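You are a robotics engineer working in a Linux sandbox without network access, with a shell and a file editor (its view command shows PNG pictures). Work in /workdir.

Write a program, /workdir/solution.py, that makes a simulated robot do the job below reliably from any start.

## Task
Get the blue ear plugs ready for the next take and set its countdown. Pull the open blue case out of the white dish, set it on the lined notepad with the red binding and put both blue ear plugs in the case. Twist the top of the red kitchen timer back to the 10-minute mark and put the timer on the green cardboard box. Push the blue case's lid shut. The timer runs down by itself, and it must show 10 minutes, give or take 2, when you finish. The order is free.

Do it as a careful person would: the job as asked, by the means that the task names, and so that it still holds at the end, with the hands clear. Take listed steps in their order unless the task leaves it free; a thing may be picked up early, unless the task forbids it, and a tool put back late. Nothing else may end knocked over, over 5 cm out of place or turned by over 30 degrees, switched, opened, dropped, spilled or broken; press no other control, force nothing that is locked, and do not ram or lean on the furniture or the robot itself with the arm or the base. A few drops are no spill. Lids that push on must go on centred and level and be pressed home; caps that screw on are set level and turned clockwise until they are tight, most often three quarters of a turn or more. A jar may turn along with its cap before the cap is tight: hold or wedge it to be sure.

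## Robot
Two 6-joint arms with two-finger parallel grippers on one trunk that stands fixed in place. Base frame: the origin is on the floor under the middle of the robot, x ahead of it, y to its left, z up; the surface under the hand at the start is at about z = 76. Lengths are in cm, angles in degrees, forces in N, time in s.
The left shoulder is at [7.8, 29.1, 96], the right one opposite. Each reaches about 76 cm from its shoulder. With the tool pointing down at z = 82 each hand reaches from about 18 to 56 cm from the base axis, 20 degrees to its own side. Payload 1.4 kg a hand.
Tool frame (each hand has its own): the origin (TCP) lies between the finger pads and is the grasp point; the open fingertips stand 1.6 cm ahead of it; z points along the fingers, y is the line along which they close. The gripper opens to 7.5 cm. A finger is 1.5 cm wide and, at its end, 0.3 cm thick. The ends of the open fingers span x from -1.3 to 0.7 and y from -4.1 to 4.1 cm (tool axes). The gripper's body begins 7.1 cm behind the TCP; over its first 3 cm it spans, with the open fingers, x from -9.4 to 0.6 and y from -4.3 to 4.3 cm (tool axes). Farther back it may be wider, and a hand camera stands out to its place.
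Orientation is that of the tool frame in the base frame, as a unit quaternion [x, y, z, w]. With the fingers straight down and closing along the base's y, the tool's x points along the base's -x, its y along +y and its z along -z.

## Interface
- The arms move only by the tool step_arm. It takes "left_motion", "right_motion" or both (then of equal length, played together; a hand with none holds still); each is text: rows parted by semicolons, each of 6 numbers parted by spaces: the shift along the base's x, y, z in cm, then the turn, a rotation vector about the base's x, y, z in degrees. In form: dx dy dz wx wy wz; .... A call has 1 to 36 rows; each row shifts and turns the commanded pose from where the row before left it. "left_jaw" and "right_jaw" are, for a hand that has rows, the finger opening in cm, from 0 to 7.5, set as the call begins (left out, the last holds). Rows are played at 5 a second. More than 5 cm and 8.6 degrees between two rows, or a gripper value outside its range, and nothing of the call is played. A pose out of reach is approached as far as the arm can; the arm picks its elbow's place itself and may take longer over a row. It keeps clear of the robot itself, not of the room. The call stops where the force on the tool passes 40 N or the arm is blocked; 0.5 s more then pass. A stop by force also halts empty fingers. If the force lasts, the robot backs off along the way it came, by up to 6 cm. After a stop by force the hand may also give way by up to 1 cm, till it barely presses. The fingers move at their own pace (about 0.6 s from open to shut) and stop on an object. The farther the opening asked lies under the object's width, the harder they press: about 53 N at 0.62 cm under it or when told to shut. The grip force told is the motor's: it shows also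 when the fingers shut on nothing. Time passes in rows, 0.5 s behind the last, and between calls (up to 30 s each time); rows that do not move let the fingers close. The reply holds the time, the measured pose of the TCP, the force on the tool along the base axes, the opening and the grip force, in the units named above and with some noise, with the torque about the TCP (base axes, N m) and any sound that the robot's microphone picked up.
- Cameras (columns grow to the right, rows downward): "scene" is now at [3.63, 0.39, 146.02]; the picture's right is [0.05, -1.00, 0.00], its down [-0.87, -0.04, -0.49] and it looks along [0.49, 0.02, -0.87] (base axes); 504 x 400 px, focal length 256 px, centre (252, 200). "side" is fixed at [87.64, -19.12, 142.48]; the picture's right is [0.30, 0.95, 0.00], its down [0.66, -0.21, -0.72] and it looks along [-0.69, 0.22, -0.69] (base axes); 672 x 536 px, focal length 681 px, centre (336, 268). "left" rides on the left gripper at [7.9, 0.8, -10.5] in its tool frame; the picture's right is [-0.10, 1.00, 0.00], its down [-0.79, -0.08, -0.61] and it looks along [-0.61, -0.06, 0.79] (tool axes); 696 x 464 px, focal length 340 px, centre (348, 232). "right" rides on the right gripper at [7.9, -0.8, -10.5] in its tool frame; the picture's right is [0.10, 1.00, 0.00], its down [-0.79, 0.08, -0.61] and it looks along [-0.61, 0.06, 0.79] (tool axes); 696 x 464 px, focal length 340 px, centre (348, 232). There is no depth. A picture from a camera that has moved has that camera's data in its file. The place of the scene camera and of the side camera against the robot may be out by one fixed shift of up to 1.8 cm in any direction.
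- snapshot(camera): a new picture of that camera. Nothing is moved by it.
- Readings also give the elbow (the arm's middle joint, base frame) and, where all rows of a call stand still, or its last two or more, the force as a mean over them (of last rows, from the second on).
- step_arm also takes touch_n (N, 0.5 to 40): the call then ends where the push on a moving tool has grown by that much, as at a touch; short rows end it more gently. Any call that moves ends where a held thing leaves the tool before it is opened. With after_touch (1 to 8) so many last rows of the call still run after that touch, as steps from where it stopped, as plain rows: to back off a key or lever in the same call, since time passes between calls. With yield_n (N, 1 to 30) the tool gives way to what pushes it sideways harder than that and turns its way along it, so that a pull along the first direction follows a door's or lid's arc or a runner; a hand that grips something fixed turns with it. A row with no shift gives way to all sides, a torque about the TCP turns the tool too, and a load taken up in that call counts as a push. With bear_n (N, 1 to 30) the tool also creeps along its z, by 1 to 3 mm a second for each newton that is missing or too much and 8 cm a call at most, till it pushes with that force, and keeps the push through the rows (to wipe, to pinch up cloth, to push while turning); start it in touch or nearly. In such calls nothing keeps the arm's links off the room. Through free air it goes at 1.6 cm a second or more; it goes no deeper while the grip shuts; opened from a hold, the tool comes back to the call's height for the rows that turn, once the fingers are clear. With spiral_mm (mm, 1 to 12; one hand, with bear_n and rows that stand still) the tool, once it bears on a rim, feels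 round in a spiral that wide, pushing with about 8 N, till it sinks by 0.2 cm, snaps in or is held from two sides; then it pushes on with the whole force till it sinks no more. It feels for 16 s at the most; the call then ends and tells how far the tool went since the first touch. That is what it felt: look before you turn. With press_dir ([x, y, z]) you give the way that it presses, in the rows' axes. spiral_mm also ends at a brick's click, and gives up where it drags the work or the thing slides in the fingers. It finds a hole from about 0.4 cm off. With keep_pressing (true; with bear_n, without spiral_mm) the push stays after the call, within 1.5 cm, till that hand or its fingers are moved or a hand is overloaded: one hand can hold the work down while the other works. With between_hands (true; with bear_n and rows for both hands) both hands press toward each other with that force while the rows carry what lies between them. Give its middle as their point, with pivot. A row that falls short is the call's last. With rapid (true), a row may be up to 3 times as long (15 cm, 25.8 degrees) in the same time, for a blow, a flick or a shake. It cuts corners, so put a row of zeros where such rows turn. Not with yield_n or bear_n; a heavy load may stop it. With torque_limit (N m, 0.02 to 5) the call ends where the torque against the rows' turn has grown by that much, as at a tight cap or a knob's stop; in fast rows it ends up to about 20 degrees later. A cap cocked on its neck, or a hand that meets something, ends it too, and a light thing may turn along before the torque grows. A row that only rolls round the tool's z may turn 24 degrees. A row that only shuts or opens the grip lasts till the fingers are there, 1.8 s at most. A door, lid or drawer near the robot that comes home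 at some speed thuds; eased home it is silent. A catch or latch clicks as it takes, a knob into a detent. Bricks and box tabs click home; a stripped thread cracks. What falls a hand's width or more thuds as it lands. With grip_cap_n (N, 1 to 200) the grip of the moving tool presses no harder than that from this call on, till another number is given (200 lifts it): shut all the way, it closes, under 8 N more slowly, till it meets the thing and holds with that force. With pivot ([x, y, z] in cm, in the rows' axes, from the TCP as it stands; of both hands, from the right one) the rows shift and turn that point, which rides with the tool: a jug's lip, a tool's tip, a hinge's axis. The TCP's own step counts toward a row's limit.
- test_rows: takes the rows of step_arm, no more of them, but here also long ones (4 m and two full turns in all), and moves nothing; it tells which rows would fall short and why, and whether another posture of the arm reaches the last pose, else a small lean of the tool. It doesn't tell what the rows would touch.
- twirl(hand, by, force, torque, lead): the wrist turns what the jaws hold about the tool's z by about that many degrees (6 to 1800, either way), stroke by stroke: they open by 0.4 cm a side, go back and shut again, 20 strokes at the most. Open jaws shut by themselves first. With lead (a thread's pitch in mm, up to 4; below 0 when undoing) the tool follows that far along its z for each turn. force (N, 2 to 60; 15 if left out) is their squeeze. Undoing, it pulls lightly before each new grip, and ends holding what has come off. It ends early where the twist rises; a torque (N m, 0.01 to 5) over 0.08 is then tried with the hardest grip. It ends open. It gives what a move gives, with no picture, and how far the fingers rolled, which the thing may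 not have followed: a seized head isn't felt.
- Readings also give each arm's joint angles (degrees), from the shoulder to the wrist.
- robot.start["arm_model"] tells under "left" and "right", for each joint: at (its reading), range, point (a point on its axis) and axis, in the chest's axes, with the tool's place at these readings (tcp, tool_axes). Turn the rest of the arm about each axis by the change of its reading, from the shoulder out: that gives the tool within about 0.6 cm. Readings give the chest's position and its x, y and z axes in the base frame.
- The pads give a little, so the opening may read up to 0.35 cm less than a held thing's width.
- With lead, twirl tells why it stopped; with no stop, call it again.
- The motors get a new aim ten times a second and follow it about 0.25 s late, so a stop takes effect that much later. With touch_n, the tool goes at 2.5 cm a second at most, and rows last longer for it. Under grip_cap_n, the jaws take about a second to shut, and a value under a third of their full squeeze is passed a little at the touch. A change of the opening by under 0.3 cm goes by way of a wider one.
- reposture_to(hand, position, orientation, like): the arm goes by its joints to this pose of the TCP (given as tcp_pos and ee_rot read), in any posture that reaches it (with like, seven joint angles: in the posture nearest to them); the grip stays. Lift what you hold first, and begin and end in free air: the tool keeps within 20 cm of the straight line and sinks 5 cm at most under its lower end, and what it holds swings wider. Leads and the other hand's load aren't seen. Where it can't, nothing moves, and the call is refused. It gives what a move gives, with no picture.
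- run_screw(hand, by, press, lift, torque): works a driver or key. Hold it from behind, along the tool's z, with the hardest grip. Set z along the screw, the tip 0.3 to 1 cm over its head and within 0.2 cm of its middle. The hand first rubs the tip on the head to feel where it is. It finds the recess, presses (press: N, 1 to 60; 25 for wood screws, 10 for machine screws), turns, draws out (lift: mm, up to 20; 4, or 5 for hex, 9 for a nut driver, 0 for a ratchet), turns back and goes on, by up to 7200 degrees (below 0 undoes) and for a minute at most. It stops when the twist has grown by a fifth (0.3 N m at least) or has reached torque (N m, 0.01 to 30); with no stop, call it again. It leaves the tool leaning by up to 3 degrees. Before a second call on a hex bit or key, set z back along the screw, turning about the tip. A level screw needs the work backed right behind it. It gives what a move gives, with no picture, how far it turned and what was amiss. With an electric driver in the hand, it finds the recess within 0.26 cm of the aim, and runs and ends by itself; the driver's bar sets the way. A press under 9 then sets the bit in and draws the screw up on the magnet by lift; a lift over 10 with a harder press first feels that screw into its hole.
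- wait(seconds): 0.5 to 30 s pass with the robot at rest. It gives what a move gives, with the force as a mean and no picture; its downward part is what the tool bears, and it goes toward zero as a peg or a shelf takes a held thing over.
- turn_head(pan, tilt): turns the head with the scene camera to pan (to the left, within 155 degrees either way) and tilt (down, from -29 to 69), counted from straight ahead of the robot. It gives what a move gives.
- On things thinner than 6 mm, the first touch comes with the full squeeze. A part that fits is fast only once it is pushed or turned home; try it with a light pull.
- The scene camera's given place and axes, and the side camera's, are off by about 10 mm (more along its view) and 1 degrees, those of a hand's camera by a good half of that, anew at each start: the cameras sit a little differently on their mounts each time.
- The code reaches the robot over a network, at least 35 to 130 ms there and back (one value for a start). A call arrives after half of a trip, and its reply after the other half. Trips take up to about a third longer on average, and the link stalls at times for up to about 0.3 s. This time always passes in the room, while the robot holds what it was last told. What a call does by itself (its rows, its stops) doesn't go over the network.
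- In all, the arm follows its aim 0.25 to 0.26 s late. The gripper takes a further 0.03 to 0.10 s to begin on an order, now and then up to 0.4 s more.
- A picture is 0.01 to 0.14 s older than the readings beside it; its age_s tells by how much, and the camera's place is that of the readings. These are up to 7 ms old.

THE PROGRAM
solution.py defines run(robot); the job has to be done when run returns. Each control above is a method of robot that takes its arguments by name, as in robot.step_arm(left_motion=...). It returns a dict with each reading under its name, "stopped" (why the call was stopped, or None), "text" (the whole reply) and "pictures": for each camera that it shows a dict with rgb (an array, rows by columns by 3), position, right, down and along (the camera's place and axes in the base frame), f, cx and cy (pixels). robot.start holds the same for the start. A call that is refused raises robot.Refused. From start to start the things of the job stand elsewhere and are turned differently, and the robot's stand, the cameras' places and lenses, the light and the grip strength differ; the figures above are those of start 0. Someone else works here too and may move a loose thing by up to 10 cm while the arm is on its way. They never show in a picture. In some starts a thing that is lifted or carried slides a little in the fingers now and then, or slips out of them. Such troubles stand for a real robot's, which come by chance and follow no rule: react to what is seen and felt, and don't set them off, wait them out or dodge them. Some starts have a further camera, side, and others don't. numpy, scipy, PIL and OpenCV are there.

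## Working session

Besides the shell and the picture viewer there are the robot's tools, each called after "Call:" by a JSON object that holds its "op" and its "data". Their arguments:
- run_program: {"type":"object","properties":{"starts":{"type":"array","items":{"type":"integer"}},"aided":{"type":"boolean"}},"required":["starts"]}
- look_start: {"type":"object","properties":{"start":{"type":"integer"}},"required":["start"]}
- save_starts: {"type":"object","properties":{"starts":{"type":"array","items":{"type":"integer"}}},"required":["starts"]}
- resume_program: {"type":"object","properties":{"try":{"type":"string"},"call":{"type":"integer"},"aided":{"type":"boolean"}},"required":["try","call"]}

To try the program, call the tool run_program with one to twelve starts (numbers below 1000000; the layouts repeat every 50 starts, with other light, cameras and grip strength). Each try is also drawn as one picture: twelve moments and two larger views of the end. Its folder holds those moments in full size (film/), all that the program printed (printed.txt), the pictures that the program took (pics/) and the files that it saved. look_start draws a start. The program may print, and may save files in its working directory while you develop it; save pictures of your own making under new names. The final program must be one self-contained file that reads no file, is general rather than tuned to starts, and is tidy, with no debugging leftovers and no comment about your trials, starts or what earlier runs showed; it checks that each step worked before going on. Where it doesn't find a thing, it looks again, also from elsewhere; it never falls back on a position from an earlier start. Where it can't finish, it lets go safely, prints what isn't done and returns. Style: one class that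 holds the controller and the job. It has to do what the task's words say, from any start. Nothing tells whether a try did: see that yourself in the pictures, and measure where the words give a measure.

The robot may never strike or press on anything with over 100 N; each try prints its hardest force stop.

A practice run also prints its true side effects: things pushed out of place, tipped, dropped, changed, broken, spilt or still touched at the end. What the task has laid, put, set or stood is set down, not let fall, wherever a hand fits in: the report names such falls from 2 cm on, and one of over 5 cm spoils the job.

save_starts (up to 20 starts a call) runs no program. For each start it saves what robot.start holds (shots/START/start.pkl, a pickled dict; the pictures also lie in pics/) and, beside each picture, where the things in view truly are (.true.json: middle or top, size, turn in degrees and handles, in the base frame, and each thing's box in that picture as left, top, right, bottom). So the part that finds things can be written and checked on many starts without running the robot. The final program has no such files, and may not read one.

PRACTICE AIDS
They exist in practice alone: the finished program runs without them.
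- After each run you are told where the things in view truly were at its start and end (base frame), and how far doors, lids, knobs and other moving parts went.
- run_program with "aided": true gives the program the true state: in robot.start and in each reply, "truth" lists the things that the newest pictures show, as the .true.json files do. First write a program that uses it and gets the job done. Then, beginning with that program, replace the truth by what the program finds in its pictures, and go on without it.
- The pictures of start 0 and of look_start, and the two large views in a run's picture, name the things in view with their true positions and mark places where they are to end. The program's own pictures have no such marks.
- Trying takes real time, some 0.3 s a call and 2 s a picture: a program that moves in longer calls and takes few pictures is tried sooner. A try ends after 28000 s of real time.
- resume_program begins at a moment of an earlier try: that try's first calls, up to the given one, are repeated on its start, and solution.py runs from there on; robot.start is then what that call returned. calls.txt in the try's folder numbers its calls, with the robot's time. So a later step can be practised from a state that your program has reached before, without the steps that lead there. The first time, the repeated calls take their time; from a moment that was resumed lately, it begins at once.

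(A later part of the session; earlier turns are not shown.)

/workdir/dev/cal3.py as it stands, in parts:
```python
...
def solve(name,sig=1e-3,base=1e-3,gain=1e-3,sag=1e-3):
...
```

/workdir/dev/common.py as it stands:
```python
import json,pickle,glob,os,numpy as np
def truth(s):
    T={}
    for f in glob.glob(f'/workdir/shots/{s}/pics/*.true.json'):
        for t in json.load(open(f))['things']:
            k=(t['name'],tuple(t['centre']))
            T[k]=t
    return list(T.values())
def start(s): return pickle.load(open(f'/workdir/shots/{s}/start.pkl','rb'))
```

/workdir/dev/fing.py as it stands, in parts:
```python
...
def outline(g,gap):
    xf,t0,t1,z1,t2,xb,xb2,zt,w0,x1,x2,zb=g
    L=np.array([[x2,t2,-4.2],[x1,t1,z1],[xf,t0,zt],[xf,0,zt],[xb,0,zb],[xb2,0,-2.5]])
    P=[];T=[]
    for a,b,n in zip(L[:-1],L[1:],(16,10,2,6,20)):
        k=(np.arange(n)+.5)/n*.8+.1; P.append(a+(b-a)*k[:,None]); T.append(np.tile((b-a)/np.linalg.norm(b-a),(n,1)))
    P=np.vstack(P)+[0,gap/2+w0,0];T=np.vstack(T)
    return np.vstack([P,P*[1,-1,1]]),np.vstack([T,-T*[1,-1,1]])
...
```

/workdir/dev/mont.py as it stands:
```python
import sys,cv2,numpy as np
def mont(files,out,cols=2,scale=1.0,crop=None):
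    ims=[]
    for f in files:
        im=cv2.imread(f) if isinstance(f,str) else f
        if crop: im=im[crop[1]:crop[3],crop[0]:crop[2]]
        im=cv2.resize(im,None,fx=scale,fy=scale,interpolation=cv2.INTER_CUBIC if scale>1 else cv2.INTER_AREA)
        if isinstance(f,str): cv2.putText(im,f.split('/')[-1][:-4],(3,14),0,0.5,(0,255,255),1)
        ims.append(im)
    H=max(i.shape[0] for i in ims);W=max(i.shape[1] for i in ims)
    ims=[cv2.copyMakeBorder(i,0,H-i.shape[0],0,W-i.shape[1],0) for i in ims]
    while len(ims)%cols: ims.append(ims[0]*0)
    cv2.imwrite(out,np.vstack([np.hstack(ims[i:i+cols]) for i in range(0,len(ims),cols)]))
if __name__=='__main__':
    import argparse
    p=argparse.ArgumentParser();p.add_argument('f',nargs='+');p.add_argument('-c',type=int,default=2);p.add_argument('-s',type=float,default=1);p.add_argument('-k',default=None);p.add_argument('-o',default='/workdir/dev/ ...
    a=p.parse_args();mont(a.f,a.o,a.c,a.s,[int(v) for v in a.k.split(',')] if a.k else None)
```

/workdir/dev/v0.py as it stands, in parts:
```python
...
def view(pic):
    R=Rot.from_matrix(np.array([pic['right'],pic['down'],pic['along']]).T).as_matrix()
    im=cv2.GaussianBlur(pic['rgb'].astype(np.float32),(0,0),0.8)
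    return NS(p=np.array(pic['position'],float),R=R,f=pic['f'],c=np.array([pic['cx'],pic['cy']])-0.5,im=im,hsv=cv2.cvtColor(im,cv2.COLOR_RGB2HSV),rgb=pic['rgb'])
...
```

View /workdir/dev/m.png

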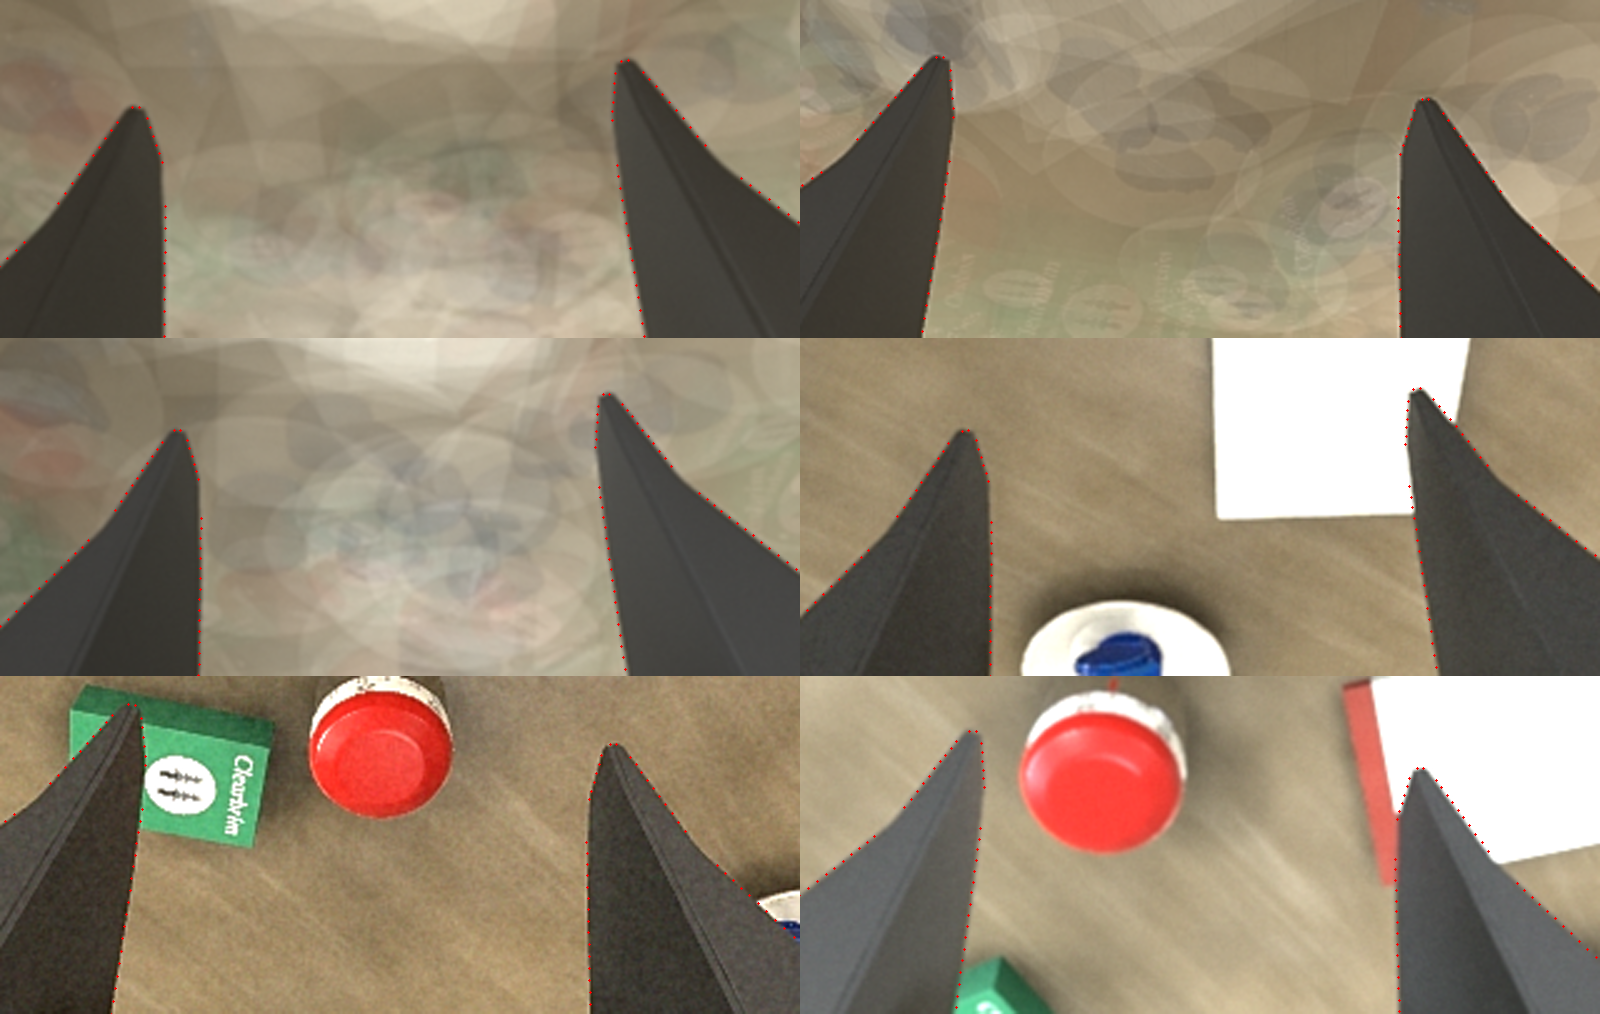

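```bash
mkdir -p /workdir/src; cd /workdir/src; cat > a_geo.py <<'E'
"""Pack the blue ear plugs into their case on the notepad and set the kitchen timer.

Lengths are in cm and angles in degrees. Things are found by their colour and
located by fitting their outlines. Every picture also refines, in one Kalman
filter, how the arms and cameras truly lie against their readings.
"""
from types import SimpleNamespace

import cv2
import numpy as np
from scipy.ndimage import gaussian_filter1d, map_coordinates
from scipy.spatial.transform import Rotation

HANDS = ('left', 'right')
TABLE = 76.0
UP = np.array([0.0, 0.0, 1.0])
WIDE = 7.5
TIP = 1.6

PAD_HEIGHT, BOX_HEIGHT, DISH_FLOOR = 0.68, 2.6, 0.8
CASE_RADIUS, CASE_HEIGHT = 1.95, 1.6
TIMER_RADIUS = 3.1


# ---------------------------------------------------------------- geometry

def turn(vector):
    """Rotation matrix of a rotation vector."""
    return cv2.Rodrigues(np.radians(np.asarray(vector, float)))[0]


def turn_between(first, second):
    """Rotation vector that takes one orientation to another."""
    return Rotation.from_matrix(second @ first.T).as_rotvec(degrees=True)


def heading(yaw):
    return np.array([np.cos(np.radians(yaw)), np.sin(np.radians(yaw)), 0.0])


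def yaw_of(vector):
    return np.degrees(np.arctan2(vector[1], vector[0]))


def wrap(angle, period=360.0):
    return (angle + period / 2) % period - period / 2


def apart(first, second):
    """Distance between two places, seen from above."""
    return np.hypot(first[0] - second[0], first[1] - second[1])


def tool_axes(yaw, lean=0.0):
    """Fingers down, the camera looking along yaw, the fingertips tipped forward by lean."""
    return turn(UP * yaw) @ turn([0, -lean, 0]) @ np.diag([-1.0, 1.0, -1.0])


def block(xs, ys, zs):
    return np.array([[x, y, z] for x in xs for y in ys for z in zs], float)


def lathe(profile, sides=36):
    """Corners of a round body with these (radius, height) pairs."""
    ring = np.array([heading(a) for a in np.arange(sides) * 360 / sides])
    return np.vstack([radius * ring + height * UP for radius, height in profile])


def robust_fit(misfit, first, mean, information, scales, weight=1.0):
    """Gauss-Newton with a prior and a narrowing Cauchy loss: the values and their information."""
    values = np.array(first, float)
    for scale in scales:
        errors = misfit(values)
        slopes = np.array([misfit(values + step) - errors for step in np.eye(len(values)) * 2e-3]) / 2e-3
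        weighted = slopes * weight / (scale ** 2 + errors ** 2)
        total = information + weighted @ slopes.T
        values -= np.linalg.solve(total, information @ (values - mean) + weighted @ errors)
    return values, total


# ---------------------------------------------------------------- arms

JOINTS = [0, 1, 3, 4, 5, 6]
MID_POSTURE = np.array([30.0, 40.0, 75.0, 60.0, 90.0, 0.0])
# An arm's errors: joint offsets, joint gains, shift and tilt of its foot, and the joints' present play.
PLAY = np.array([0.15, 0.15, 0.15, 0.2, 0.2, 0.2])
ARM_SPREAD = np.r_[[1.5] * 6, [0.7, 1.5, 1.5, 1.5, 1.0, 0.3], [0.9] * 3, [0.7] * 2, PLAY]


def forward(arm, joints, errors=None):
    """Tool place and axes, and the joints' points and axes; with errors, where they truly are."""
    axes, shift = np.eye(3), np.zeros(3)
    if errors is not None:
        joints = joints + errors[:6] + errors[6:12] * (joints - MID_POSTURE) / 100 + errors[17:]
        axes = turn([errors[15], errors[16], 0.0])
        shift = arm.points[0] - axes @ arm.points[0] + errors[12:15]
    points, directions = [], []
    for axis, point, angle in zip(arm.axes, arm.points, joints - arm.at):
        points.append(axes @ point + shift)
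        directions.append(axes @ axis)
        axes = axes @ turn(axis * angle)
        shift = points[-1] - axes @ point
    return axes @ arm.tcp + shift, axes @ arm.tool, np.array(points), np.array(directions)


def inverse(arm, place, axes, near=MID_POSTURE, errors=None):
    """Joint angles for a tool pose, heedless of their ranges; None if the arm is too short."""
    joints = np.array(near, float)
    for _ in range(30):
        at, at_axes, points, directions = forward(arm, joints, errors)
        miss = np.r_[place - at, 20 * np.radians(turn_between(at_axes, axes))]
        if np.linalg.norm(miss) < 0.005:
            return joints
        slopes = np.vstack([np.cross(directions, at - points).T, 20 * directions.T])
        step = np.degrees(np.linalg.solve(slopes.T @ slopes + 0.05 * np.eye(6), slopes.T @ miss))
        joints += step * min(1.0, 25 / np.abs(step).max())
    return None


def gripper_parts(gap):
    """The fingers and the gripper's body as convex pieces in the tool frame."""
    sections = [block([0.52, -0.85], [0, 0.3], [TIP]), block([0.6, -2.8], [0, 0.75], [-1.2]),
                block([0.6, -4.8], [0, 2.4], [-5.0]), block([0.6, -9.0], [0, 2.5], [-7.1])]
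    parts = [(np.vstack(pair) + [0, gap / 2, 0]) * [1, side, 1]
             for side in (1, -1) for pair in zip(sections, sections[1:])]
    return parts + [block([0.6, -9.4], [-4.6, 4.6], [-6.2, -10.5])]


E
cat > b_vis.py <<'E'
# ---------------------------------------------------------------- shapes
# A thing's pose is x, y, z, yaw and a bend: the case's lid angle or a plug's tilt.

CASE_BODY = lathe([(CASE_RADIUS, 0.0), (CASE_RADIUS, CASE_HEIGHT)])
HINGE = np.array([2.0, 0.0, CASE_HEIGHT])
LID = [lathe([(2.0, 0.0), (2.0, 0.4)]) - [2.0, 0, 0], block([-3.9, -4.55], [-0.45, 0.45], [0.0, 0.3])]
PLUG = [lathe(profile, 14)[:, [2, 0, 1]] for profile in (
    [(0.15, 1.3), (0.38, 1.08), (0.52, 0.6)], [(0.35, 0.6), (0.53, 0.3), (0.58, 0.0)],
    [(0.27, 0.0), (0.27, -1.3)])]
BINDING = block([-5.3, 5.3], [5.9, 7.45], [0.0, 0.72])
SHEET = block([-5.25, 5.25], [-7.4, 5.9], [PAD_HEIGHT])
BOX = block([-3.0, 3.0], [-4.5, 4.5], [0.0, BOX_HEIGHT])
DISH = lathe([(3.0, 0.0), (5.53, 2.3)])
TIMER_CAP = lathe([(TIMER_RADIUS, 5.25), (2.75, 6.02), (2.0, 6.25)])


def case_parts(lid_angle):
    swing = turn([0, lid_angle, 0])
    return [CASE_BODY] + [part @ swing.T + HINGE for part in LID]


def plug_parts(tilt):
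    tip = turn([0, -tilt, 0])
    return [part @ tip.T + 0.56 * UP for part in PLUG]


def kind(colour, parts, yaws=(0,), bend=0.0, bend_spread=0.01):
    return SimpleNamespace(colour=colour, parts=parts, yaws=yaws, bend=bend, bend_spread=bend_spread)


KINDS = {
    'notepad': kind('red', lambda _: [BINDING], range(0, 360, 15)),
    'box': kind('green', lambda _: [BOX], range(0, 180, 15)),
    'timer': kind('red', lambda _: [TIMER_CAP]),
    'dish': kind('white', lambda _: [DISH]),
    'case': kind('blue', case_parts, range(0, 360, 20), 120.0, 8.0),
    'plug': kind('blue', plug_parts, range(0, 360, 20), 5.0, 8.0),
}


def placed(parts, pose):
    spin = turn(UP * pose[3])
    return [part @ spin.T + pose[:3] for part in parts]


def shape(name, pose):
    return placed(KINDS[name].parts(pose[4]), pose)


# ---------------------------------------------------------------- pictures

CONTRAST = {'blue': [-1, 0, 1], 'red': [1, -1, 0], 'green': [-1, 1, 0], 'white': [0, 0, 1]}


def open_picture(picture):
    """A picture with its camera and its colour masks."""
    rgb = cv2.GaussianBlur(picture['rgb'].astype(np.float32), (0, 0), 0.7)
    hue, saturation, value = np.moveaxis(cv2.cvtColor(rgb, cv2.COLOR_RGB2HSV), -1, 0)
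    masks = {'blue': (hue > 195) & (hue < 250) & (saturation > 0.33) & (value * saturation > 14),
             'red': ((hue < 15) | (hue > 340)) & (saturation > 0.42) & (value > 35),
             'green': (hue > 115) & (hue < 180) & (saturation > 0.25) & (value > 18),
             'white': (saturation < 0.24) & (value > min(1.4 * np.median(value[:200]), 200))}
    axes = Rotation.from_matrix(np.array([picture['right'], picture['down'], picture['along']]).T)
    return SimpleNamespace(rgb=rgb, masks=masks, hidden=np.zeros(hue.shape, np.uint8), blobs={},
                           place=np.array(picture['position'], float), axes=axes.as_matrix(),
                           focal=picture['f'], centre=np.array([picture['cx'], picture['cy']]) - 0.5)


def project(view, points):
    seen = (points - view.place) @ view.axes
    return view.focal * seen[..., :2] / np.maximum(seen[..., 2:], 0.5) + view.centre


def on_level(view, pixel, height):
    """Where the ray of a pixel meets this height."""
    ray = view.axes @ np.r_[(pixel - view.centre) / view.focal, 1.0]
    return view.place + ray * (height - view.place[2]) / min(ray[2], -1e-3)


def sample(image, pixels):
    return map_coordinates(image, [pixels[..., 1], pixels[..., 0]], output=float, order=1, mode='nearest')


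def in_sight(view, pixels):
    """Which pixels lie in the picture and aren't covered by the robot."""
    inside = (pixels > 3).all(-1) & (pixels < np.array(view.hidden.shape[::-1]) - 4).all(-1)
    return inside & (sample(view.hidden, pixels) < 0.5)


def paint(view, image, parts):
    for part in parts:
        if ((part - view.place) @ view.axes[:, 2]).max() > 1:
            cv2.fillConvexPoly(image, cv2.convexHull(np.round(project(view, part)).astype(np.int32)), 1)
    return image


def blobs(view, colour):
    """Patches of a colour, each with its area, its middle and the sharp points of its edge."""
    if colour not in view.blobs:
        mask = cv2.morphologyEx(view.masks[colour].astype(np.uint8), cv2.MORPH_CLOSE, np.ones((3, 3), np.uint8))
        contrast = view.rgb @ np.float32(CONTRAST[colour])
        steps = np.arange(-3.5, 3.6, 0.25)
        view.blobs[colour] = []
        for contour in cv2.findContours(mask, cv2.RETR_EXTERNAL, cv2.CHAIN_APPROX_NONE)[0]:
            moments = cv2.moments(contour)
            if moments['m00'] < 2:
                continue
            line = gaussian_filter1d(contour[:, 0].astype(float), 1.2, axis=0, mode='wrap')
            outward = (np.roll(line, -1, 0) - np.roll(line, 1, 0))[:, ::-1] * [-1, 1]
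            outward /= np.linalg.norm(outward, axis=1, keepdims=True) + 1e-9
            profile = sample(contrast, line[:, None] + outward[:, None] * steps[:, None])
            fall = -4 * gaussian_filter1d(profile, 2, axis=1, order=1, mode='nearest')
            offset = steps[fall.argmax(1)]
            edge = line + outward * offset[:, None]
            edge = edge[(abs(offset) < 3) & (fall.max(1) > 3) & in_sight(view, edge)]
            view.blobs[colour].append(SimpleNamespace(
                area=moments['m00'] + len(line) / 2, length=len(edge), edge=edge[::len(edge) // 130 + 1],
                middle=np.array([moments['m10'], moments['m01']]) / moments['m00']))
    return view.blobs[colour]


def outside(pixels, corners):
    """Signed distance of points from the convex hull of some corners."""
    hull = corners[cv2.convexHull(corners.astype(np.float32), returnPoints=False)[:, 0]]
    normals = (np.concatenate([hull[1:], hull[:1]]) - hull)[:, ::-1] * [1, -1]
    normals /= np.hypot(*normals.T)[:, None] + 1e-12
    return (pixels @ normals.T - (normals * hull).sum(1)).max(1)


def off_outline(view, pixels, parts):
    return np.min([outside(pixels, project(view, part)) for part in parts], axis=0)


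def silhouette(view, parts):
    """Area, middle and girth of the hull of a shape in the picture."""
    hull = cv2.convexHull(project(view, np.vstack(parts)).astype(np.float32))
    moments = cv2.moments(hull)
    area = max(moments['m00'], 1e-6)
    return area, np.array([moments['m10'], moments['m01']]) / area, cv2.arcLength(hull, True)


def fit_blob(view, name, blob, level, known=None):
    """The pose in which a thing that stands at this level explains a blob best, or None."""
    model = KINDS[name]
    middle = np.vstack(model.parts(model.bend)).mean(0)
    spot = on_level(view, blob.middle, level + middle[2])
    guesses = [np.r_[spot - turn(UP * yaw) @ middle, yaw, model.bend] for yaw in model.yaws]
    if not (5 < spot[0] < 85 and abs(spot[1]) < 55):
        guesses = []
    if name == 'notepad':
        guesses = [pose for pose in guesses if paper_share(view, pose) > 0.5]
    if known is not None and off_outline(view, blob.middle[None], shape(name, known))[0] < 15:
        guesses.append(known)
    if not guesses or not 0.15 < blob.area / silhouette(view, shape(name, guesses[-1]))[0] < 1.7:
        return None

    def misfit(pose):
        return off_outline(view, blob.edge, shape(name, pose))

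    guesses.sort(key=lambda pose: np.mean(abs(misfit(pose))))
    information = np.diag(np.array([5, 5, 0.25, 60, model.bend_spread]) ** -2.0)
    fits = [robust_fit(misfit, pose, np.r_[pose[:2], level, pose[3:]], information, (6, 4, 2.5, 1.5, 1, 1),
                       20 / len(blob.edge))[0] for pose in guesses[:3 if model.colour == 'blue' else 1]]
    pose = min(fits, key=lambda fit: np.mean(np.minimum(abs(misfit(fit)), 3)))
    girth = silhouette(view, shape(name, pose))[2]
    share = np.mean(abs(misfit(pose)) < 1.2 + girth / 400)
    return SimpleNamespace(name=name, pose=pose, blob=blob, share=share, cover=share * blob.length / girth)


def paper_share(view, pose):
    """How much of the page next to the binding would be white if the notepad lay so."""
    spots = placed([block(np.linspace(-4, 4, 5), [4.5, 3.0, 1.0], [PAD_HEIGHT])], pose)[0]
    pixels = project(view, spots)
    pixels = pixels[in_sight(view, pixels)]
    return sample(view.masks['white'], pixels).mean() if len(pixels) > 3 else 0.0


def paper_edge(view, pose):
    """Points of white edges that lie near the outline of the notepad's page."""
    edge = np.vstack([np.zeros((0, 2))] + [blob.edge for blob in blobs(view, 'white') if blob.area > 200])
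    sheet = placed([SHEET], pose)
    return edge[abs(off_outline(view, edge, sheet)) < 2 + silhouette(view, sheet)[2] / 70]


def sightings(view, name, level, known=None):
    """All good fits of a kind of thing in a picture, the best first."""
    fits = [fit_blob(view, name, blob, level, known) for blob in blobs(view, KINDS[name].colour) if blob.length > 6]
    return sorted((fit for fit in fits if fit and fit.share > 0.62 and fit.cover > 0.35), key=lambda fit: -fit.cover)


def locate_camera(view, gap):
    """Where a hand camera truly sits in the tool frame, from the outline of the open fingers."""
    corners = np.array([[0.615, 1.97, -4.2], [0.593, 0.746, -1.22], [0.506, 0.306, TIP],
                        [0.506, 0.035, TIP], [-0.845, 0.035, TIP], [-3.65, 0.035, -2.5]]) + [0, gap / 2, 0]
    stretches = [(a + (b - a) * k, b - a) for a, b, count in zip(corners, corners[1:], (16, 10, 2, 6, 20))
                 for k in (np.arange(count) + 0.5) / count * 0.8 + 0.1]
    points, along = np.array(stretches).transpose(1, 0, 2)
    points, along = np.vstack([points, points * [1, -1, 1]]), np.vstack([along, along * [-1, 1, -1]])
    outward = (project(view, points + 0.01 * along) - project(view, points))[:, ::-1] * [-1, 1]
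    outward /= np.linalg.norm(outward, axis=1, keepdims=True)
    seen = (points - view.place) @ view.axes

    def pixels(shift, spin=np.eye(3)):
        moved = (seen - shift) @ spin
        return view.focal * moved[..., :2] / moved[..., 2:] + view.centre

    grey = view.rgb[..., :2].mean(2)
    slope = np.dstack(np.gradient(cv2.GaussianBlur(np.log(np.minimum(grey, 130) + 10), (0, 0), 2.5))[::-1])
    shifts = block(np.arange(-1.6, 1.61, 0.1), np.arange(-1.6, 1.61, 0.1), np.arange(-3.6, 3.61, 0.3))
    spots = np.clip(np.round(pixels(shifts[:, None])).astype(int), 0, np.array(grey.shape[::-1]) - 1)
    scores = np.clip((slope[spots[..., 1], spots[..., 0]] * outward).sum(2), -0.06, 0.06).mean(1)
    mount = np.r_[shifts[scores.argmax()], 0, 0, 0]
    for reach in (6, 3, 2):
        steps = np.arange(-reach, reach + 0.01, 0.125)
        guess = pixels(mount[:3], turn(mount[3:]))
        profile = sample(grey, guess[:, None] + outward[:, None] * steps[:, None])
        rise = 8 * gaussian_filter1d(profile, 5, axis=1, order=1, mode='nearest')
        edge = guess + outward * steps[rise.argmax(1)][:, None]
        mount = robust_fit(lambda m: ((pixels(m[:3], turn(m[3:])) - edge) * outward).sum(1), mount, np.zeros(6),
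                           np.diag([0.1] * 3 + [5.0] * 3), (2, 1, 0.5, 0.5), rise.max(1) > 1.5)[0]
    return view.place + view.axes @ mount[:3], view.axes @ turn(mount[3:])


E
cd ../dev; cat > lib.py <<'E'
import sys,time,pickle,json,glob
from common import *
from mont import mont
for f in ('a_geo','b_vis'): exec(compile(open(f'/workdir/src/{f}.py').read(),f'/workdir/src/{f}.py','exec'))
np.set_printoptions(precision=2,suppress=True,linewidth=200)
def draw(v,im,parts,col=(0,255,255),k=1,o=(0,0)):
    for P in parts:
        cv2.polylines(im,[cv2.convexHull(np.round((((project(v,P)-o)+0.5)*k-0.5)*16).astype(np.int32))],True,col,1,cv2.LINE_AA,4)
TN={'notepad':'test log pad','box':'large ear plug box','timer':'kitchen timer','dish':'drying dish','case':'ear plug case','plug':'two-flange ear plug'}
E
cat > t_find.py <<'E'
from lib import *
t0=time.time()
for s in range(0,40,2):
    d=start(s);T=truth(s)
    for c in ('scene','left','right'):
        v=open_picture(d['pictures'][c]);o=[]
        for n in KINDS:
            for f in sightings(v,n,76+(0.8 if n=='case' else 0)):
                tt=[t for t in T if t['name']==TN[n]]
                if not tt: continue
                t=min(tt,key=lambda t:apart(t['centre'],f.pose)); e=apart(t['centre'],f.pose)
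                o.append('%s%s %.1f %s(%.1f %.1f)'%('!!' if e>5 else '',n[:3],e,'%d'%wrap(f.pose[3]-t['yaw'],180 if n=='box' else 360) if n not in('timer','dish') else '',f.share,f.cover))
        print(s,c[0],' | '.join(o))
print((time.time()-t0)/60)
E
export OMP_NUM_THREADS=1; python3 t_find.py
```

```text
0 s not 1.9 1(1.0 0.8) | box 1.2 0(1.0 0.9) | tim 1.4 (0.9 0.8) | dis 1.7 (0.6 0.7) | cas 1.6 -119(0.9 0.5)
0 l tim 2.0 (0.8 0.8) | dis 1.2 (1.0 0.9) | cas 1.2 -95(0.8 0.7) | plu 1.1 -1(1.0 0.9) | plu 1.8 0(1.0 0.8)
0 r tim 0.1 (1.0 0.9) | plu 0.6 6(1.0 0.9) | plu 0.5 5(1.0 0.6)
2 s box 3.2 3(0.9 0.8) | tim 3.0 (1.0 0.9) | !!plu 23.1 -114(1.0 0.7) | plu 3.4 4(1.0 0.5) | plu 3.2 23(1.0 0.5)
2 l not 1.1 2(0.6 0.6) | !!box 6.1 4(0.8 0.7) | dis 1.2 (0.8 0.7) | cas 2.0 -90(1.0 0.9) | plu 2.7 9(1.0 0.9) | plu 0.6 5(0.9 0.6)
2 r tim 0.9 (1.0 0.9) | cas 1.9 -94(1.0 0.9)
4 s not 2.4 0(1.0 0.9) | box 3.6 -1(1.0 0.9) | dis 3.2 (1.0 0.9) | cas 3.3 -41(1.0 0.6) | plu 2.3 0(1.0 0.6) | plu 2.7 -171(1.0 0.4)
4 l tim 0.7 (1.0 0.9) | cas 1.6 -100(0.8 0.6) | plu 1.3 -2(1.0 0.9) | plu 1.2 6(1.0 0.7)
4 r box 1.1 2(1.0 0.9) | tim 0.5 (1.0 0.9) | plu 0.3 4(1.0 0.9) | plu 1.3 -3(0.9 0.6)
6 s not 1.1 1(1.0 0.9) | box 2.1 0(1.0 0.8) | tim 1.5 (0.9 0.9) | cas 1.8 -119(1.0 0.7) | plu 1.3 9(1.0 0.4)
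6 l tim 1.8 (0.8 0.7) | dis 1.7 (1.0 0.9) | cas 2.0 -96(1.0 0.9) | plu 1.5 5(1.0 0.9) | plu 1.4 -4(0.9 0.8)
6 r box 1.9 -3(1.0 0.8) | tim 0.7 (1.0 0.9) | plu 1.7 -6(1.0 0.9) | plu 1.6 -5(0.9 0.7)
8 s not 0.8 2(1.0 0.8) | tim 1.1 (0.9 0.8) | cas 1.2 -42(1.0 0.7) | plu 0.9 8(1.0 0.4)
8 l box 2.2 1(1.0 0.9) | cas 1.3 -99(1.0 0.9)
8 r not 1.8 0(0.7 0.5) | box 1.5 -2(1.0 0.8) | tim 1.1 (1.0 0.9) | cas 2.6 -103(0.7 0.5) | plu 2.0 5(1.0 0.9)
10 s not 2.0 -1(1.0 0.7) | cas 2.4 -70(1.0 0.7)
10 l dis 1.4 (0.7 0.6) | cas 2.0 -93(1.0 0.9) | plu 2.6 -1(1.0 0.9) | plu 1.5 3(0.9 0.7)
10 r tim 2.0 (0.7 0.6) | plu 1.6 1(1.0 0.9) | plu 2.7 -10(0.9 0.6)
12 s not 1.3 1(1.0 0.7) | dis 1.8 (1.0 0.9) | cas 1.9 -126(0.8 0.4)
12 l tim 3.5 (0.9 0.8) | dis 2.8 (1.0 0.9) | cas 2.9 -90(1.0 0.8) | plu 1.8 8(0.9 0.7)
12 r not 2.3 -3(1.0 0.8) | box 0.5 -2(0.9 0.8) | tim 0.4 (1.0 0.9) | plu 1.7 -8(1.0 0.9) | plu 0.9 -8(1.0 0.9)
14 s not 3.0 0(1.0 0.6) | tim 2.6 (1.0 0.9) | dis 2.5 (0.6 0.7) | cas 2.7 -110(0.7 0.4)
14 l box 2.5 1(0.8 0.6) | tim 1.5 (0.7 0.6) | dis 1.1 (0.8 0.7) | plu 1.1 1(1.0 0.9)
14 r tim 1.3 (1.0 0.9)
16 s cas 2.4 -47(0.7 0.4) | plu 1.5 -178(1.0 0.4)
16 l tim 2.8 (0.7 0.6) | dis 1.8 (0.7 0.6) | plu 1.6 -12(0.9 0.8) | plu 2.6 7(1.0 0.7)
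16 r box 2.8 0(0.8 0.8) | tim 2.2 (1.0 0.9) | plu 2.5 2(1.0 0.9) | plu 2.3 6(1.0 0.7)
18 s not 0.7 1(1.0 0.8) | box 0.6 2(0.8 0.7) | cas 0.4 -84(0.7 0.5) | plu 0.8 178(1.0 0.4)
18 l cas 3.8 -92(1.0 0.9) | plu 1.1 -8(1.0 0.9) | plu 1.4 -7(1.0 0.8)
18 r box 1.3 3(1.0 0.9) | tim 1.2 (1.0 0.9) | plu 1.5 1(1.0 0.8) | plu 4.0 -13(1.0 0.8)
20 s not 1.3 1(1.0 0.7) | tim 1.2 (1.0 0.9) | cas 1.6 -108(1.0 0.7) | plu 1.3 0(1.0 0.6) | plu 1.5 0(1.0 0.4)
20 l box 1.6 3(1.0 0.8) | tim 1.2 (1.0 0.4) | cas 0.6 -70(0.7 0.5) | plu 0.0 3(1.0 0.9)
20 r tim 0.6 (1.0 0.9) | plu 3.2 8(1.0 0.9) | !!plu 17.2 150(0.9 0.4)
22 s not 1.4 -1(1.0 0.9) | tim 1.4 (1.0 0.9) | cas 1.8 -34(1.0 0.7) | plu 0.4 1(1.0 0.6) | plu 1.2 10(1.0 0.6)
22 l tim 3.5 (0.6 0.5) | dis 3.1 (0.8 0.7) | cas 3.4 -97(1.0 0.9) | plu 2.9 3(0.9 0.8)
22 r box 1.9 -2(0.9 0.9) | tim 1.5 (1.0 0.9) | plu 2.8 8(1.0 0.9) | plu 3.6 8(1.0 0.8)
24 s not 0.6 0(1.0 0.7) | dis 0.3 (0.6 0.7) | cas 0.2 -87(0.9 0.6) | plu 0.2 -173(1.0 0.4)
24 l box 2.4 0(0.8 0.5) | cas 1.3 -90(0.8 0.6) | plu 1.1 -6(1.0 0.9) | plu 1.8 2(1.0 0.7)
24 r plu 2.2 8(1.0 0.8) | plu 3.3 5(0.9 0.5)
26 s not 1.1 0(1.0 0.7) | tim 1.7 (1.0 0.9) | dis 1.1 (0.6 0.7) | cas 1.2 -49(0.8 0.5)
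26 l tim 1.1 (1.0 0.4) | cas 1.7 -93(0.7 0.6)
26 r box 3.0 -4(0.7 0.6) | tim 1.5 (1.0 0.9) | plu 1.0 -8(1.0 0.8) | plu 1.0 -1(0.9 0.7)
28 s not 1.4 0(1.0 0.8) | dis 0.9 (0.9 0.8) | cas 1.2 -79(0.7 0.4)
28 l tim 1.3 (0.8 0.7) | dis 2.6 (0.8 0.7) | cas 2.9 -95(0.8 0.7) | plu 1.8 18(1.0 0.9) | plu 2.8 0(1.0 0.8)
28 r plu 3.4 -17(0.9 0.7) | plu 3.9 5(0.9 0.5)
30 s not 0.7 0(1.0 0.7) | tim 0.8 (0.7 0.5) | dis 1.2 (0.8 0.6) | cas 1.5 -115(0.7 0.4)
30 l not 0.9 -2(1.0 0.9) | cas 2.6 -94(1.0 0.9) | plu 1.1 -3(1.0 0.9)
30 r tim 0.9 (0.7 0.7) | plu 2.5 1(1.0 0.8) | plu 1.3 -3(1.0 0.8)
32 s not 2.2 0(1.0 0.8) | box 3.0 -3(1.0 0.8) | tim 2.4 (1.0 0.9) | dis 2.8 (0.6 0.8) | cas 2.8 -54(1.0 0.7)
32 l cas 3.3 -84(0.7 0.6)
32 r tim 1.1 (0.7 0.6)
34 s tim 2.3 (0.8 0.7) | dis 2.8 (0.6 0.6)
34 l tim 1.1 (1.0 0.9) | dis 1.8 (0.7 0.6) | cas 2.9 -91(1.0 0.8) | plu 1.2 1(1.0 0.8) | plu 1.3 4(0.9 0.7)
34 r box 2.1 5(0.8 0.6) | tim 1.2 (1.0 0.9) | plu 2.4 10(1.0 0.8)
36 s !!dis 17.6 (0.7 0.5) | cas 0.5 -36(1.0 0.7) | plu 0.6 2(1.0 0.6) | plu 0.8 -169(1.0 0.5)
36 l box 0.4 -1(1.0 0.8) | tim 0.9 (1.0 0.5) | dis 0.2 (0.9 0.8) | cas 0.3 -94(0.9 0.9) | plu 0.6 -6(1.0 0.9) | plu 0.6 5(1.0 0.9)
36 r box 1.2 -2(0.9 0.7) | tim 0.6 (1.0 0.9) | plu 1.7 1(1.0 0.9) | plu 1.4 -1(1.0 0.7)
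38 s not 1.6 0(1.0 0.8) | dis 1.7 (0.7 0.7) | cas 1.4 -111(0.7 0.5) | plu 1.3 2(1.0 0.5)
38 l 
38 r tim 0.7 (1.0 0.9) | plu 0.4 0(0.9 0.4)
0.09832404057184856
```

```bash
cd /workdir/src; cat > c_ctl.py <<'E'
# ---------------------------------------------------------------- the controller and the job

PARKED = np.array([5.0, -5.0, 105.0, 72.0, 90.0, 0.0])
FRICTION = np.zeros(6)
SCENE_SPREAD = np.array([1.2, 1.2, 1.8, 0.8, 0.8, 0.8])


class EarPlugJob:
    """Drives the robot through the job. A step that can't be finished raises RuntimeError."""

    def __init__(self, robot):
        self.robot = robot
        self.reply = robot.start
        self.arms = {hand: self.describe_arm(hand) for hand in HANDS}
        spreads = dict(left=ARM_SPREAD, right=ARM_SPREAD, scene=SCENE_SPREAD, **{name: np.ones(6) for name in KINDS})
        ends = np.cumsum([len(spread) for spread in spreads.values()])
        self.slots = {name: np.arange(end - len(spreads[name]), end) for name, end in zip(spreads, ends)}
        self.state = np.zeros(ends[-1])
        self.doubt = np.diag(np.concatenate(list(spreads.values())) ** 2)
        self.levels = {name: TABLE for name in KINDS} | {'case': TABLE + DISH_FLOOR}
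        self.known = set()
        self.held = None

    def describe_arm(self, hand):
        model = self.reply['arm_model'][hand]
        chest = np.array(self.reply['chest position'])
        at, ranges, points, axes = (np.array(model[key], float)[JOINTS] for key in ('at', 'range', 'point', 'axis'))
        arm = SimpleNamespace(at=at, ranges=ranges, points=points + chest, tcp=model['tcp'] + chest,
                              axes=axes / np.linalg.norm(axes, axis=1, keepdims=True),
                              tool=Rotation.from_matrix(np.transpose(model['tool_axes'])).as_matrix(), joints=at)
        arm.joints = arm.aim = inverse(arm, *self.reading(hand), at)
        return arm

    # ------------------------------------------------------------ moving

    def reading(self, hand):
        return np.array(self.reply[hand + '_tcp_pos']), Rotation.from_quat(self.reply[hand + '_ee_rot']).as_matrix()

    def gap(self, hand):
        return self.reply[hand + '_finger_gap']

    def errors(self, hand):
        return self.state[self.slots[hand]]

    def tool(self, hand):
        """Where the tool truly is: its place and its axes."""
        return forward(self.arms[hand], self.arms[hand].joints, self.errors(hand))[:2]

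    def posture(self, hand, place, axes, margin=2.5):
        """Joint angles that truly bring the tool to a pose, or None if it is out of reach."""
        arm = self.arms[hand]
        joints = inverse(arm, place, axes, errors=self.errors(hand))
        if joints is None:
            return None
        joints = wrap(joints)
        return joints if (abs(joints - arm.ranges.mean(1)) < np.diff(arm.ranges)[:, 0] / 2 - margin).all() else None

    def take(self, reply):
        """Keep a reply's readings. The play of a joint that has moved is no longer known."""
        self.reply = reply
        for hand, arm in self.arms.items():
            before, arm.joints = arm.joints, inverse(arm, *self.reading(hand), arm.joints)
            kept = np.ones(len(self.state))
            play = self.slots[hand][-6:]
            kept[play] = np.exp(-np.sqrt(abs(arm.joints - before) / 40))
            self.state *= kept
            self.doubt *= np.outer(kept, kept)
            self.doubt[play, play] += (1 - kept[play] ** 2) * PLAY ** 2

    def drive(self, routes, jaw=None, pace=4.5, rest=0, **options):
        """Lead the hands through lists of joint angles in one call; True if they went all the way."""
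        paths = {}
        for hand, route in routes.items():
            arm = self.arms[hand]
            path = [arm.aim]
            for joints in route:
                poses = [forward(arm, between)[:2] for between in np.linspace(path[-1], joints, 9)]
                rows = max(max(np.linalg.norm(b[0] - a[0]) / pace, np.linalg.norm(turn_between(a[1], b[1])) / 8)
                           for a, b in zip(poses, poses[1:]))
                path.extend(np.linspace(path[-1], joints, int(8 * rows) + 2)[1:])
            paths[hand] = path
        length = max(max(map(len, paths.values())) + rest, 2)
        paths = {hand: path + path[-1:] * (length - len(path)) for hand, path in paths.items()}
        return all(self.play({hand: path[first:first + 37] for hand, path in paths.items()}, jaw, options)
                   for first in range(0, length - 1, 36))

    def play(self, paths, jaw, options):
        call = dict(options)
        for hand, path in paths.items():
            poses = [forward(self.arms[hand], joints)[:2] for joints in path]
            rows = [np.r_[b[0] - a[0], turn_between(a[1], b[1])] for a, b in zip(poses, poses[1:])]
            call[hand + '_motion'] = '; '.join(' '.join(f'{value:.4f}' for value in row) for row in rows)
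            if jaw is not None:
                call[hand + '_jaw'] = float(np.clip(jaw, 0, WIDE))
        self.take(self.robot.step_arm(**call))
        whole = not self.reply['stopped'] and 'out of reach' not in self.reply['text']
        for hand, path in paths.items():
            self.arms[hand].aim = path[-1] if whole else self.aim_after_stop(hand, path)
        return whole

    def aim_after_stop(self, hand, path):
        arm = self.arms[hand]
        line = np.vstack([np.linspace(a, b, 12) for a, b in zip(path, path[1:])])
        place, axes = self.reading(hand)
        poses = [forward(arm, joints)[:2] for joints in line]
        misses = [np.hypot(np.linalg.norm(p - place), np.linalg.norm(turn_between(a, axes)) / 8) for p, a in poses]
        return line[np.argmin(misses)] if min(misses) < 1.0 else arm.joints

    def go(self, hand, *poses, **options):
        """Move the tool through poses, aiming past the last by what the joints' friction holds back."""
        route = [self.posture(hand, *pose) for pose in poses]
        if any(joints is None for joints in route):
            raise RuntimeError(f'the {hand} hand cannot reach that far')
        last_leg = route[-1] - ([self.arms[hand].joints] + route)[-2]
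        route[-1] = route[-1] + FRICTION * np.tanh(last_leg / 0.15)
        return self.drive({hand: route}, **options)

    def grip(self, hand, jaw, **options):
        self.drive({hand: []}, jaw, **options)
        return self.gap(hand)

    # ------------------------------------------------------------ seeing

    def pose(self, name):
        return self.state[self.slots[name][:5]]

    def calibrate_camera(self, hand):
        """Find how a hand's camera sits against its fingers, which have to be open."""
        view = open_picture(self.robot.snapshot(camera=hand)['pictures'][hand])
        place, axes = self.reading(hand)
        view.place, view.axes = (view.place - place) @ axes, axes.T @ view.axes
        self.arms[hand].mount = locate_camera(view, self.gap(hand))

    def put_camera(self, view, errors):
        if view.camera == 'scene':
            view.place, view.axes = view.told[0] + errors[:3], turn(errors[3:]) @ view.told[1]
        else:
            arm = self.arms[view.camera]
            place, axes = forward(arm, view.joints, errors)[:2]
            view.place, view.axes = place + axes @ arm.mount[0], axes @ arm.mount[1]

    def picture(self, camera):
        """A new picture, with the camera where it truly is and the robot masked out."""
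        view = open_picture(self.robot.snapshot(camera=camera)['pictures'][camera])
        view.camera, view.told = camera, (view.place, view.axes)
        view.joints = self.arms[camera].joints if camera in HANDS else None
        self.put_camera(view, self.errors(camera))
        ball = lathe([(2.5, -4.0), (4.6, 0.0), (2.5, 4.0)], 8)
        for hand, arm in self.arms.items():
            place, axes, points, _ = forward(arm, arm.joints, self.errors(hand))
            parts = gripper_parts(self.gap(hand))
            if hand != camera:
                paint(view, view.hidden, [np.vstack([ball + a, ball + b]) for a, b in zip(points, points[1:])
                                          if min((np.array([a, b]) - view.place) @ view.axes[:, 2]) > 5])
                parts.append(block([0, 10], [-2.5, 2.5], [-9.5, -13.5]))
            paint(view, view.hidden, [part @ axes.T + place for part in parts])
        view.hidden = cv2.dilate(view.hidden, np.ones((7, 7), np.uint8))
        return view

    def look(self, camera, names=('notepad', 'box', 'timer', 'dish', 'case')):
        """Take a picture and learn from the standing things in it; view.found tells which were seen."""
        view = self.picture(camera)
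        view.found = {}
        for name in names:
            if name != self.held:
                fits = sightings(view, name, self.levels[name], self.pose(name) if name in self.known else None)
                if fits:
                    view.found[name] = fits[0]
                    self.learn(view, fits[0])
        return view

    def renew(self, name, pose):
        """Forget where a thing was and start again from this pose."""
        slot = self.slots[name]
        self.state[slot] = np.r_[pose[:2], self.levels[name], pose[3:], 0.0]
        self.doubt[slot, :] = self.doubt[:, slot] = 0.0
        self.doubt[slot, slot] = np.array([5, 5, 0.04, 60, KINDS[name].bend_spread, 0.4]) ** 2
        self.known.add(name)

    def learn(self, view, fit):
        """Kalman update from one outline. A thing that is too far from where it was has been moved."""
        slot = self.slots[fit.name]
        both = np.r_[self.slots[view.camera], slot]
        paper = paper_edge(view, fit.pose) if fit.name == 'notepad' else np.zeros((0, 2))

        def misfit(values):
            self.put_camera(view, values[:-6])
            errors = off_outline(view, fit.blob.edge, shape(fit.name, values[-6:-1])) - values[-1]
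            return np.r_[errors, off_outline(view, paper, placed([SHEET], values[-6:-1]))] if len(paper) else errors

        if fit.name not in self.known:
            self.renew(fit.name, fit.pose)
        self.state[slot[5]] = self.doubt[slot[5], :] = self.doubt[:, slot[5]] = 0.0
        self.doubt[slot, slot] += np.array([0.02, 0.02, 0.0, 0.3, KINDS[fit.name].bend_spread / 4, 0.4]) ** 2
        for _ in range(2):
            mean, information = self.state[both], np.linalg.inv(self.doubt[np.ix_(both, both)])
            first = np.r_[mean[:-6], fit.pose, 0.0]
            first[-3] = mean[-3] + wrap(first[-3] - mean[-3], 180 if fit.name == 'box' else 360)
            weight = min(fit.blob.length / 6, 15 if len(paper) == 0 else 25) / (len(fit.blob.edge) + len(paper))
            values, total = robust_fit(misfit, first, mean, information, (2, 1, 0.7, 0.7), weight)
            fit.surprise = (values - mean) @ information @ (values - mean)
            self.trace(view, fit)  #DEV
            if fit.surprise < 25:
                break
            self.renew(fit.name, fit.pose)
        gain = self.doubt[:, both] @ information
        self.state += gain @ (values - mean)
        self.doubt += gain @ (np.linalg.inv(total) - self.doubt[np.ix_(both, both)]) @ gain.T
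        self.put_camera(view, self.errors(view.camera))

E
cat > z_dev.py <<'E'
    # ---- development helpers
    def trace(self, view, fit):
        DEV.cur.append('%s%s(%.0f)' % ('!' if fit.surprise > 25 else '', fit.name[:3], fit.surprise))


import pickle, time, builtins
np.set_printoptions(precision=2, suppress=True, linewidth=200)
DEV = SimpleNamespace(cur=[], log=[], moves=[], T={}, out=[], calls=[])
TN = {'notepad': 'test log pad', 'box': 'large ear plug box', 'timer': 'kitchen timer', 'dish': 'drying dish', 'case': 'ear plug case', 'lid': 'ear plug case lid', 'dial': 'dial'}


def say(*a):
    DEV.out.append(' '.join(str(x) for x in a))


def note(r):
    pl = [t for t in r.get('truth', []) if t['name'] == 'two-flange ear plug']
    for t in r.get('truth', []): DEV.T[t['name']] = t
    if pl: DEV.T['plugs'] = pl


def true(*names):
    o = []
    for n in names:
        for t in (DEV.T.get('plugs', []) if n == 'plugs' else [DEV.T[TN[n]]] if TN[n] in DEV.T else []):
            o.append('%s %s %s %s %s' % (n, t['centre'], t.get('yaw', ''), t.get('tilt', ''), t.get('now', '')))
    if o: say('      TRUE', ' | '.join(o))


class Tap:
    def __init__(s, robot): s._r = robot; s.start = robot.start; s.Refused = robot.Refused; note(robot.start); DEV.calls.append(('start', {}, robot.start))
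    def __getattr__(s, n):
        def f(**k):
            r = getattr(s._r, n)(**k); note(r)
            DEV.calls.append((n, k, {a: ({c: {x: y for x, y in p.items() if x != 'rgb'} for c, p in b.items()} if a == 'pictures' else b) for a, b in r.items()}))
            return r
        return f


class DevJob(EarPlugJob):
    def play(self, paths, jaw, options):
        before = {h: self.arms[h].joints for h in paths}
        ok = super().play(paths, jaw, options); r = self.reply
        extra = {k: v for k, v in r.items() if not (k.startswith(('left_', 'right_', 'chest', 'head', 'left joints', 'right joints')) or k in ('stopped', 'text', 'time', 'truth', 'pictures'))}
        for h in paths:
            a = self.arms[h]; DEV.moves.append((h, before[h], np.array(paths[h]), a.aim, a.joints, ok, r[h + '_force']))
            p, R = self.tool(h)
            say('#%d t=%.1f' % (len(DEV.calls) - 1, r['time']), h[0], p, 'y%.0f l%.0f' % (yaw_of(np.cross(R[:, 1], UP)), np.degrees(np.arcsin(-R[2, 0]))), 'e', self.reading(h)[0] - forward(a, a.aim)[0],
                'F', r[h + '_force'], 'gap', r[h + '_finger_gap'], r[h + '_grip_force'], (r['stopped'] or '')[:70], extra or '')
        return ok
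    def picture(self, camera):
        v = super().picture(camera); v.n = len(DEV.calls) - 1; v.truth = dict(DEV.T); DEV.log.append(v); v.gap = self.gap(camera) if camera in HANDS else 0
        if len(DEV.log) > 6: DEV.log[-7] = slim(DEV.log[-7])
        return v
    def look(self, camera, *a, **k):
        DEV.cur = []; t = time.process_time()
        v = super().look(camera, *a, **k)
        say('   #%d look' % v.n, camera, ' '.join(DEV.cur), '%.1fs' % (time.process_time() - t))
        return v
    def tell(self, *names):
        say('      EST', ' | '.join('%s %s' % (n, self.pose(n)) for n in names))


def slim(v):
    return SimpleNamespace(**{k: x for k, x in vars(v).items() if k not in ('rgb', 'masks', 'hidden', 'blobs')})


def run(robot):
    job = DevJob(Tap(robot))
    try:
        experiment(job)
    except BaseException:
        import traceback; say(traceback.format_exc()); raise
    finally:
        open('out.txt', 'w').write('\n'.join(DEV.out) + '\n')
        pickle.dump(dict(views=[slim(v) for v in DEV.log], moves=DEV.moves, state=job.state, arms=job.arms, slots=job.slots, calls=DEV.calls), open('log.pkl', 'wb'))


E
cat > ../dev/ex4.py <<'E'
def survey(j):
    j.take(j.robot.turn_head(pan=0, tilt=58))
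    j.drive({h: [PARKED] for h in HANDS}, WIDE, rest=1)
    for h in HANDS: j.calibrate_camera(h)
    j.look('scene')
    for h in HANDS: j.look(h)

def over(j, h, c, yaw, lean, back, up):
    R = tool_axes(yaw, lean); p = np.r_[c[:2], TABLE + up] - heading(yaw) * back
    if j.posture(h, p, R, 4) is None: say('skip', p, yaw, lean); return None
    j.go(h, (p, R), rest=1); return j.look(h)

def experiment(j):
    survey(j); j.tell('notepad', 'box', 'timer', 'dish', 'case')
    c = j.pose('case')
    over(j, 'left', j.pose('notepad'), -30, 0, 8, 19)
    over(j, 'left', j.pose('notepad'), -90, 0, 6, 14)
    over(j, 'left', j.pose('notepad'), 40, 0, 6, 14)
    for a in [(0, 25, 14, 14), (-20, 25, 6, 12), (-20, 30, 6, 7), (-60, 25, 6, 9), (-90, 20, 6, 9), (-60, 25, 3, 10), (10, 25, 4, 11)]:
        over(j, 'left', c, *a); j.tell('case')
    j.go('left', (np.array([35, 12, 88.]), tool_axes(-30)), jaw=4.5)
    for t in DEV.T0:
        for a in [(-30, 0, 1, 9), (-30, 0, 0.5, 3.8), (-75, 10, 1, 3.8), (-115, 0, 0.5, 3.8), (15, 0, 0.5, 3.8), (-30, 30, 2, 4), (-30, 0, 1, 9)]:
            v = over(j, 'left', t['centre'], *a)
            if v:
                f = [f for f in sightings(v, 'plug', TABLE) if apart(f.pose, t['centre']) < 3]
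                if f: v.found['plug'] = f[0]; say('   plug', f[0].pose, t['centre'], t['yaw'], t['tilt'])
    j.drive({'left': [PARKED]}, WIDE)
    c = j.pose('timer')
    for a in [(30, 0, 12, 19), (80, 0, 6, 14), (-20, 5, 6, 14), (10, 20, 8, 10), (10, 40, 9, 7), (10, 45, 6, 5), (10, 25, 5, 5.5), (10, 25, 2, 5.5), (10, 25, 2, 9), (50, 25, 5, 9), (-40, 25, 5, 9)]:
        over(j, 'right', c, *a); j.tell('timer')
    j.tell('notepad', 'box', 'timer', 'dish', 'case'); true('notepad', 'box', 'timer', 'dish', 'case')
    say(j.errors('left'), j.errors('right'), j.errors('scene'))
_e = experiment
def experiment(j):
    DEV.T0 = DEV.T['plugs']; _e(j)
E
cat > ../dev/mk.sh <<'E'
#!/bin/bash
cd /workdir; cat src/a_geo.py src/b_vis.py src/c_ctl.py $(ls src/d_*.py 2>/dev/null) src/z_dev.py "$@" > solution.py; python3 -m py_compile solution.py && echo built
E
chmod +x ../dev/mk.sh; ../dev/mk.sh dev/ex4.py
```

```text
built
```

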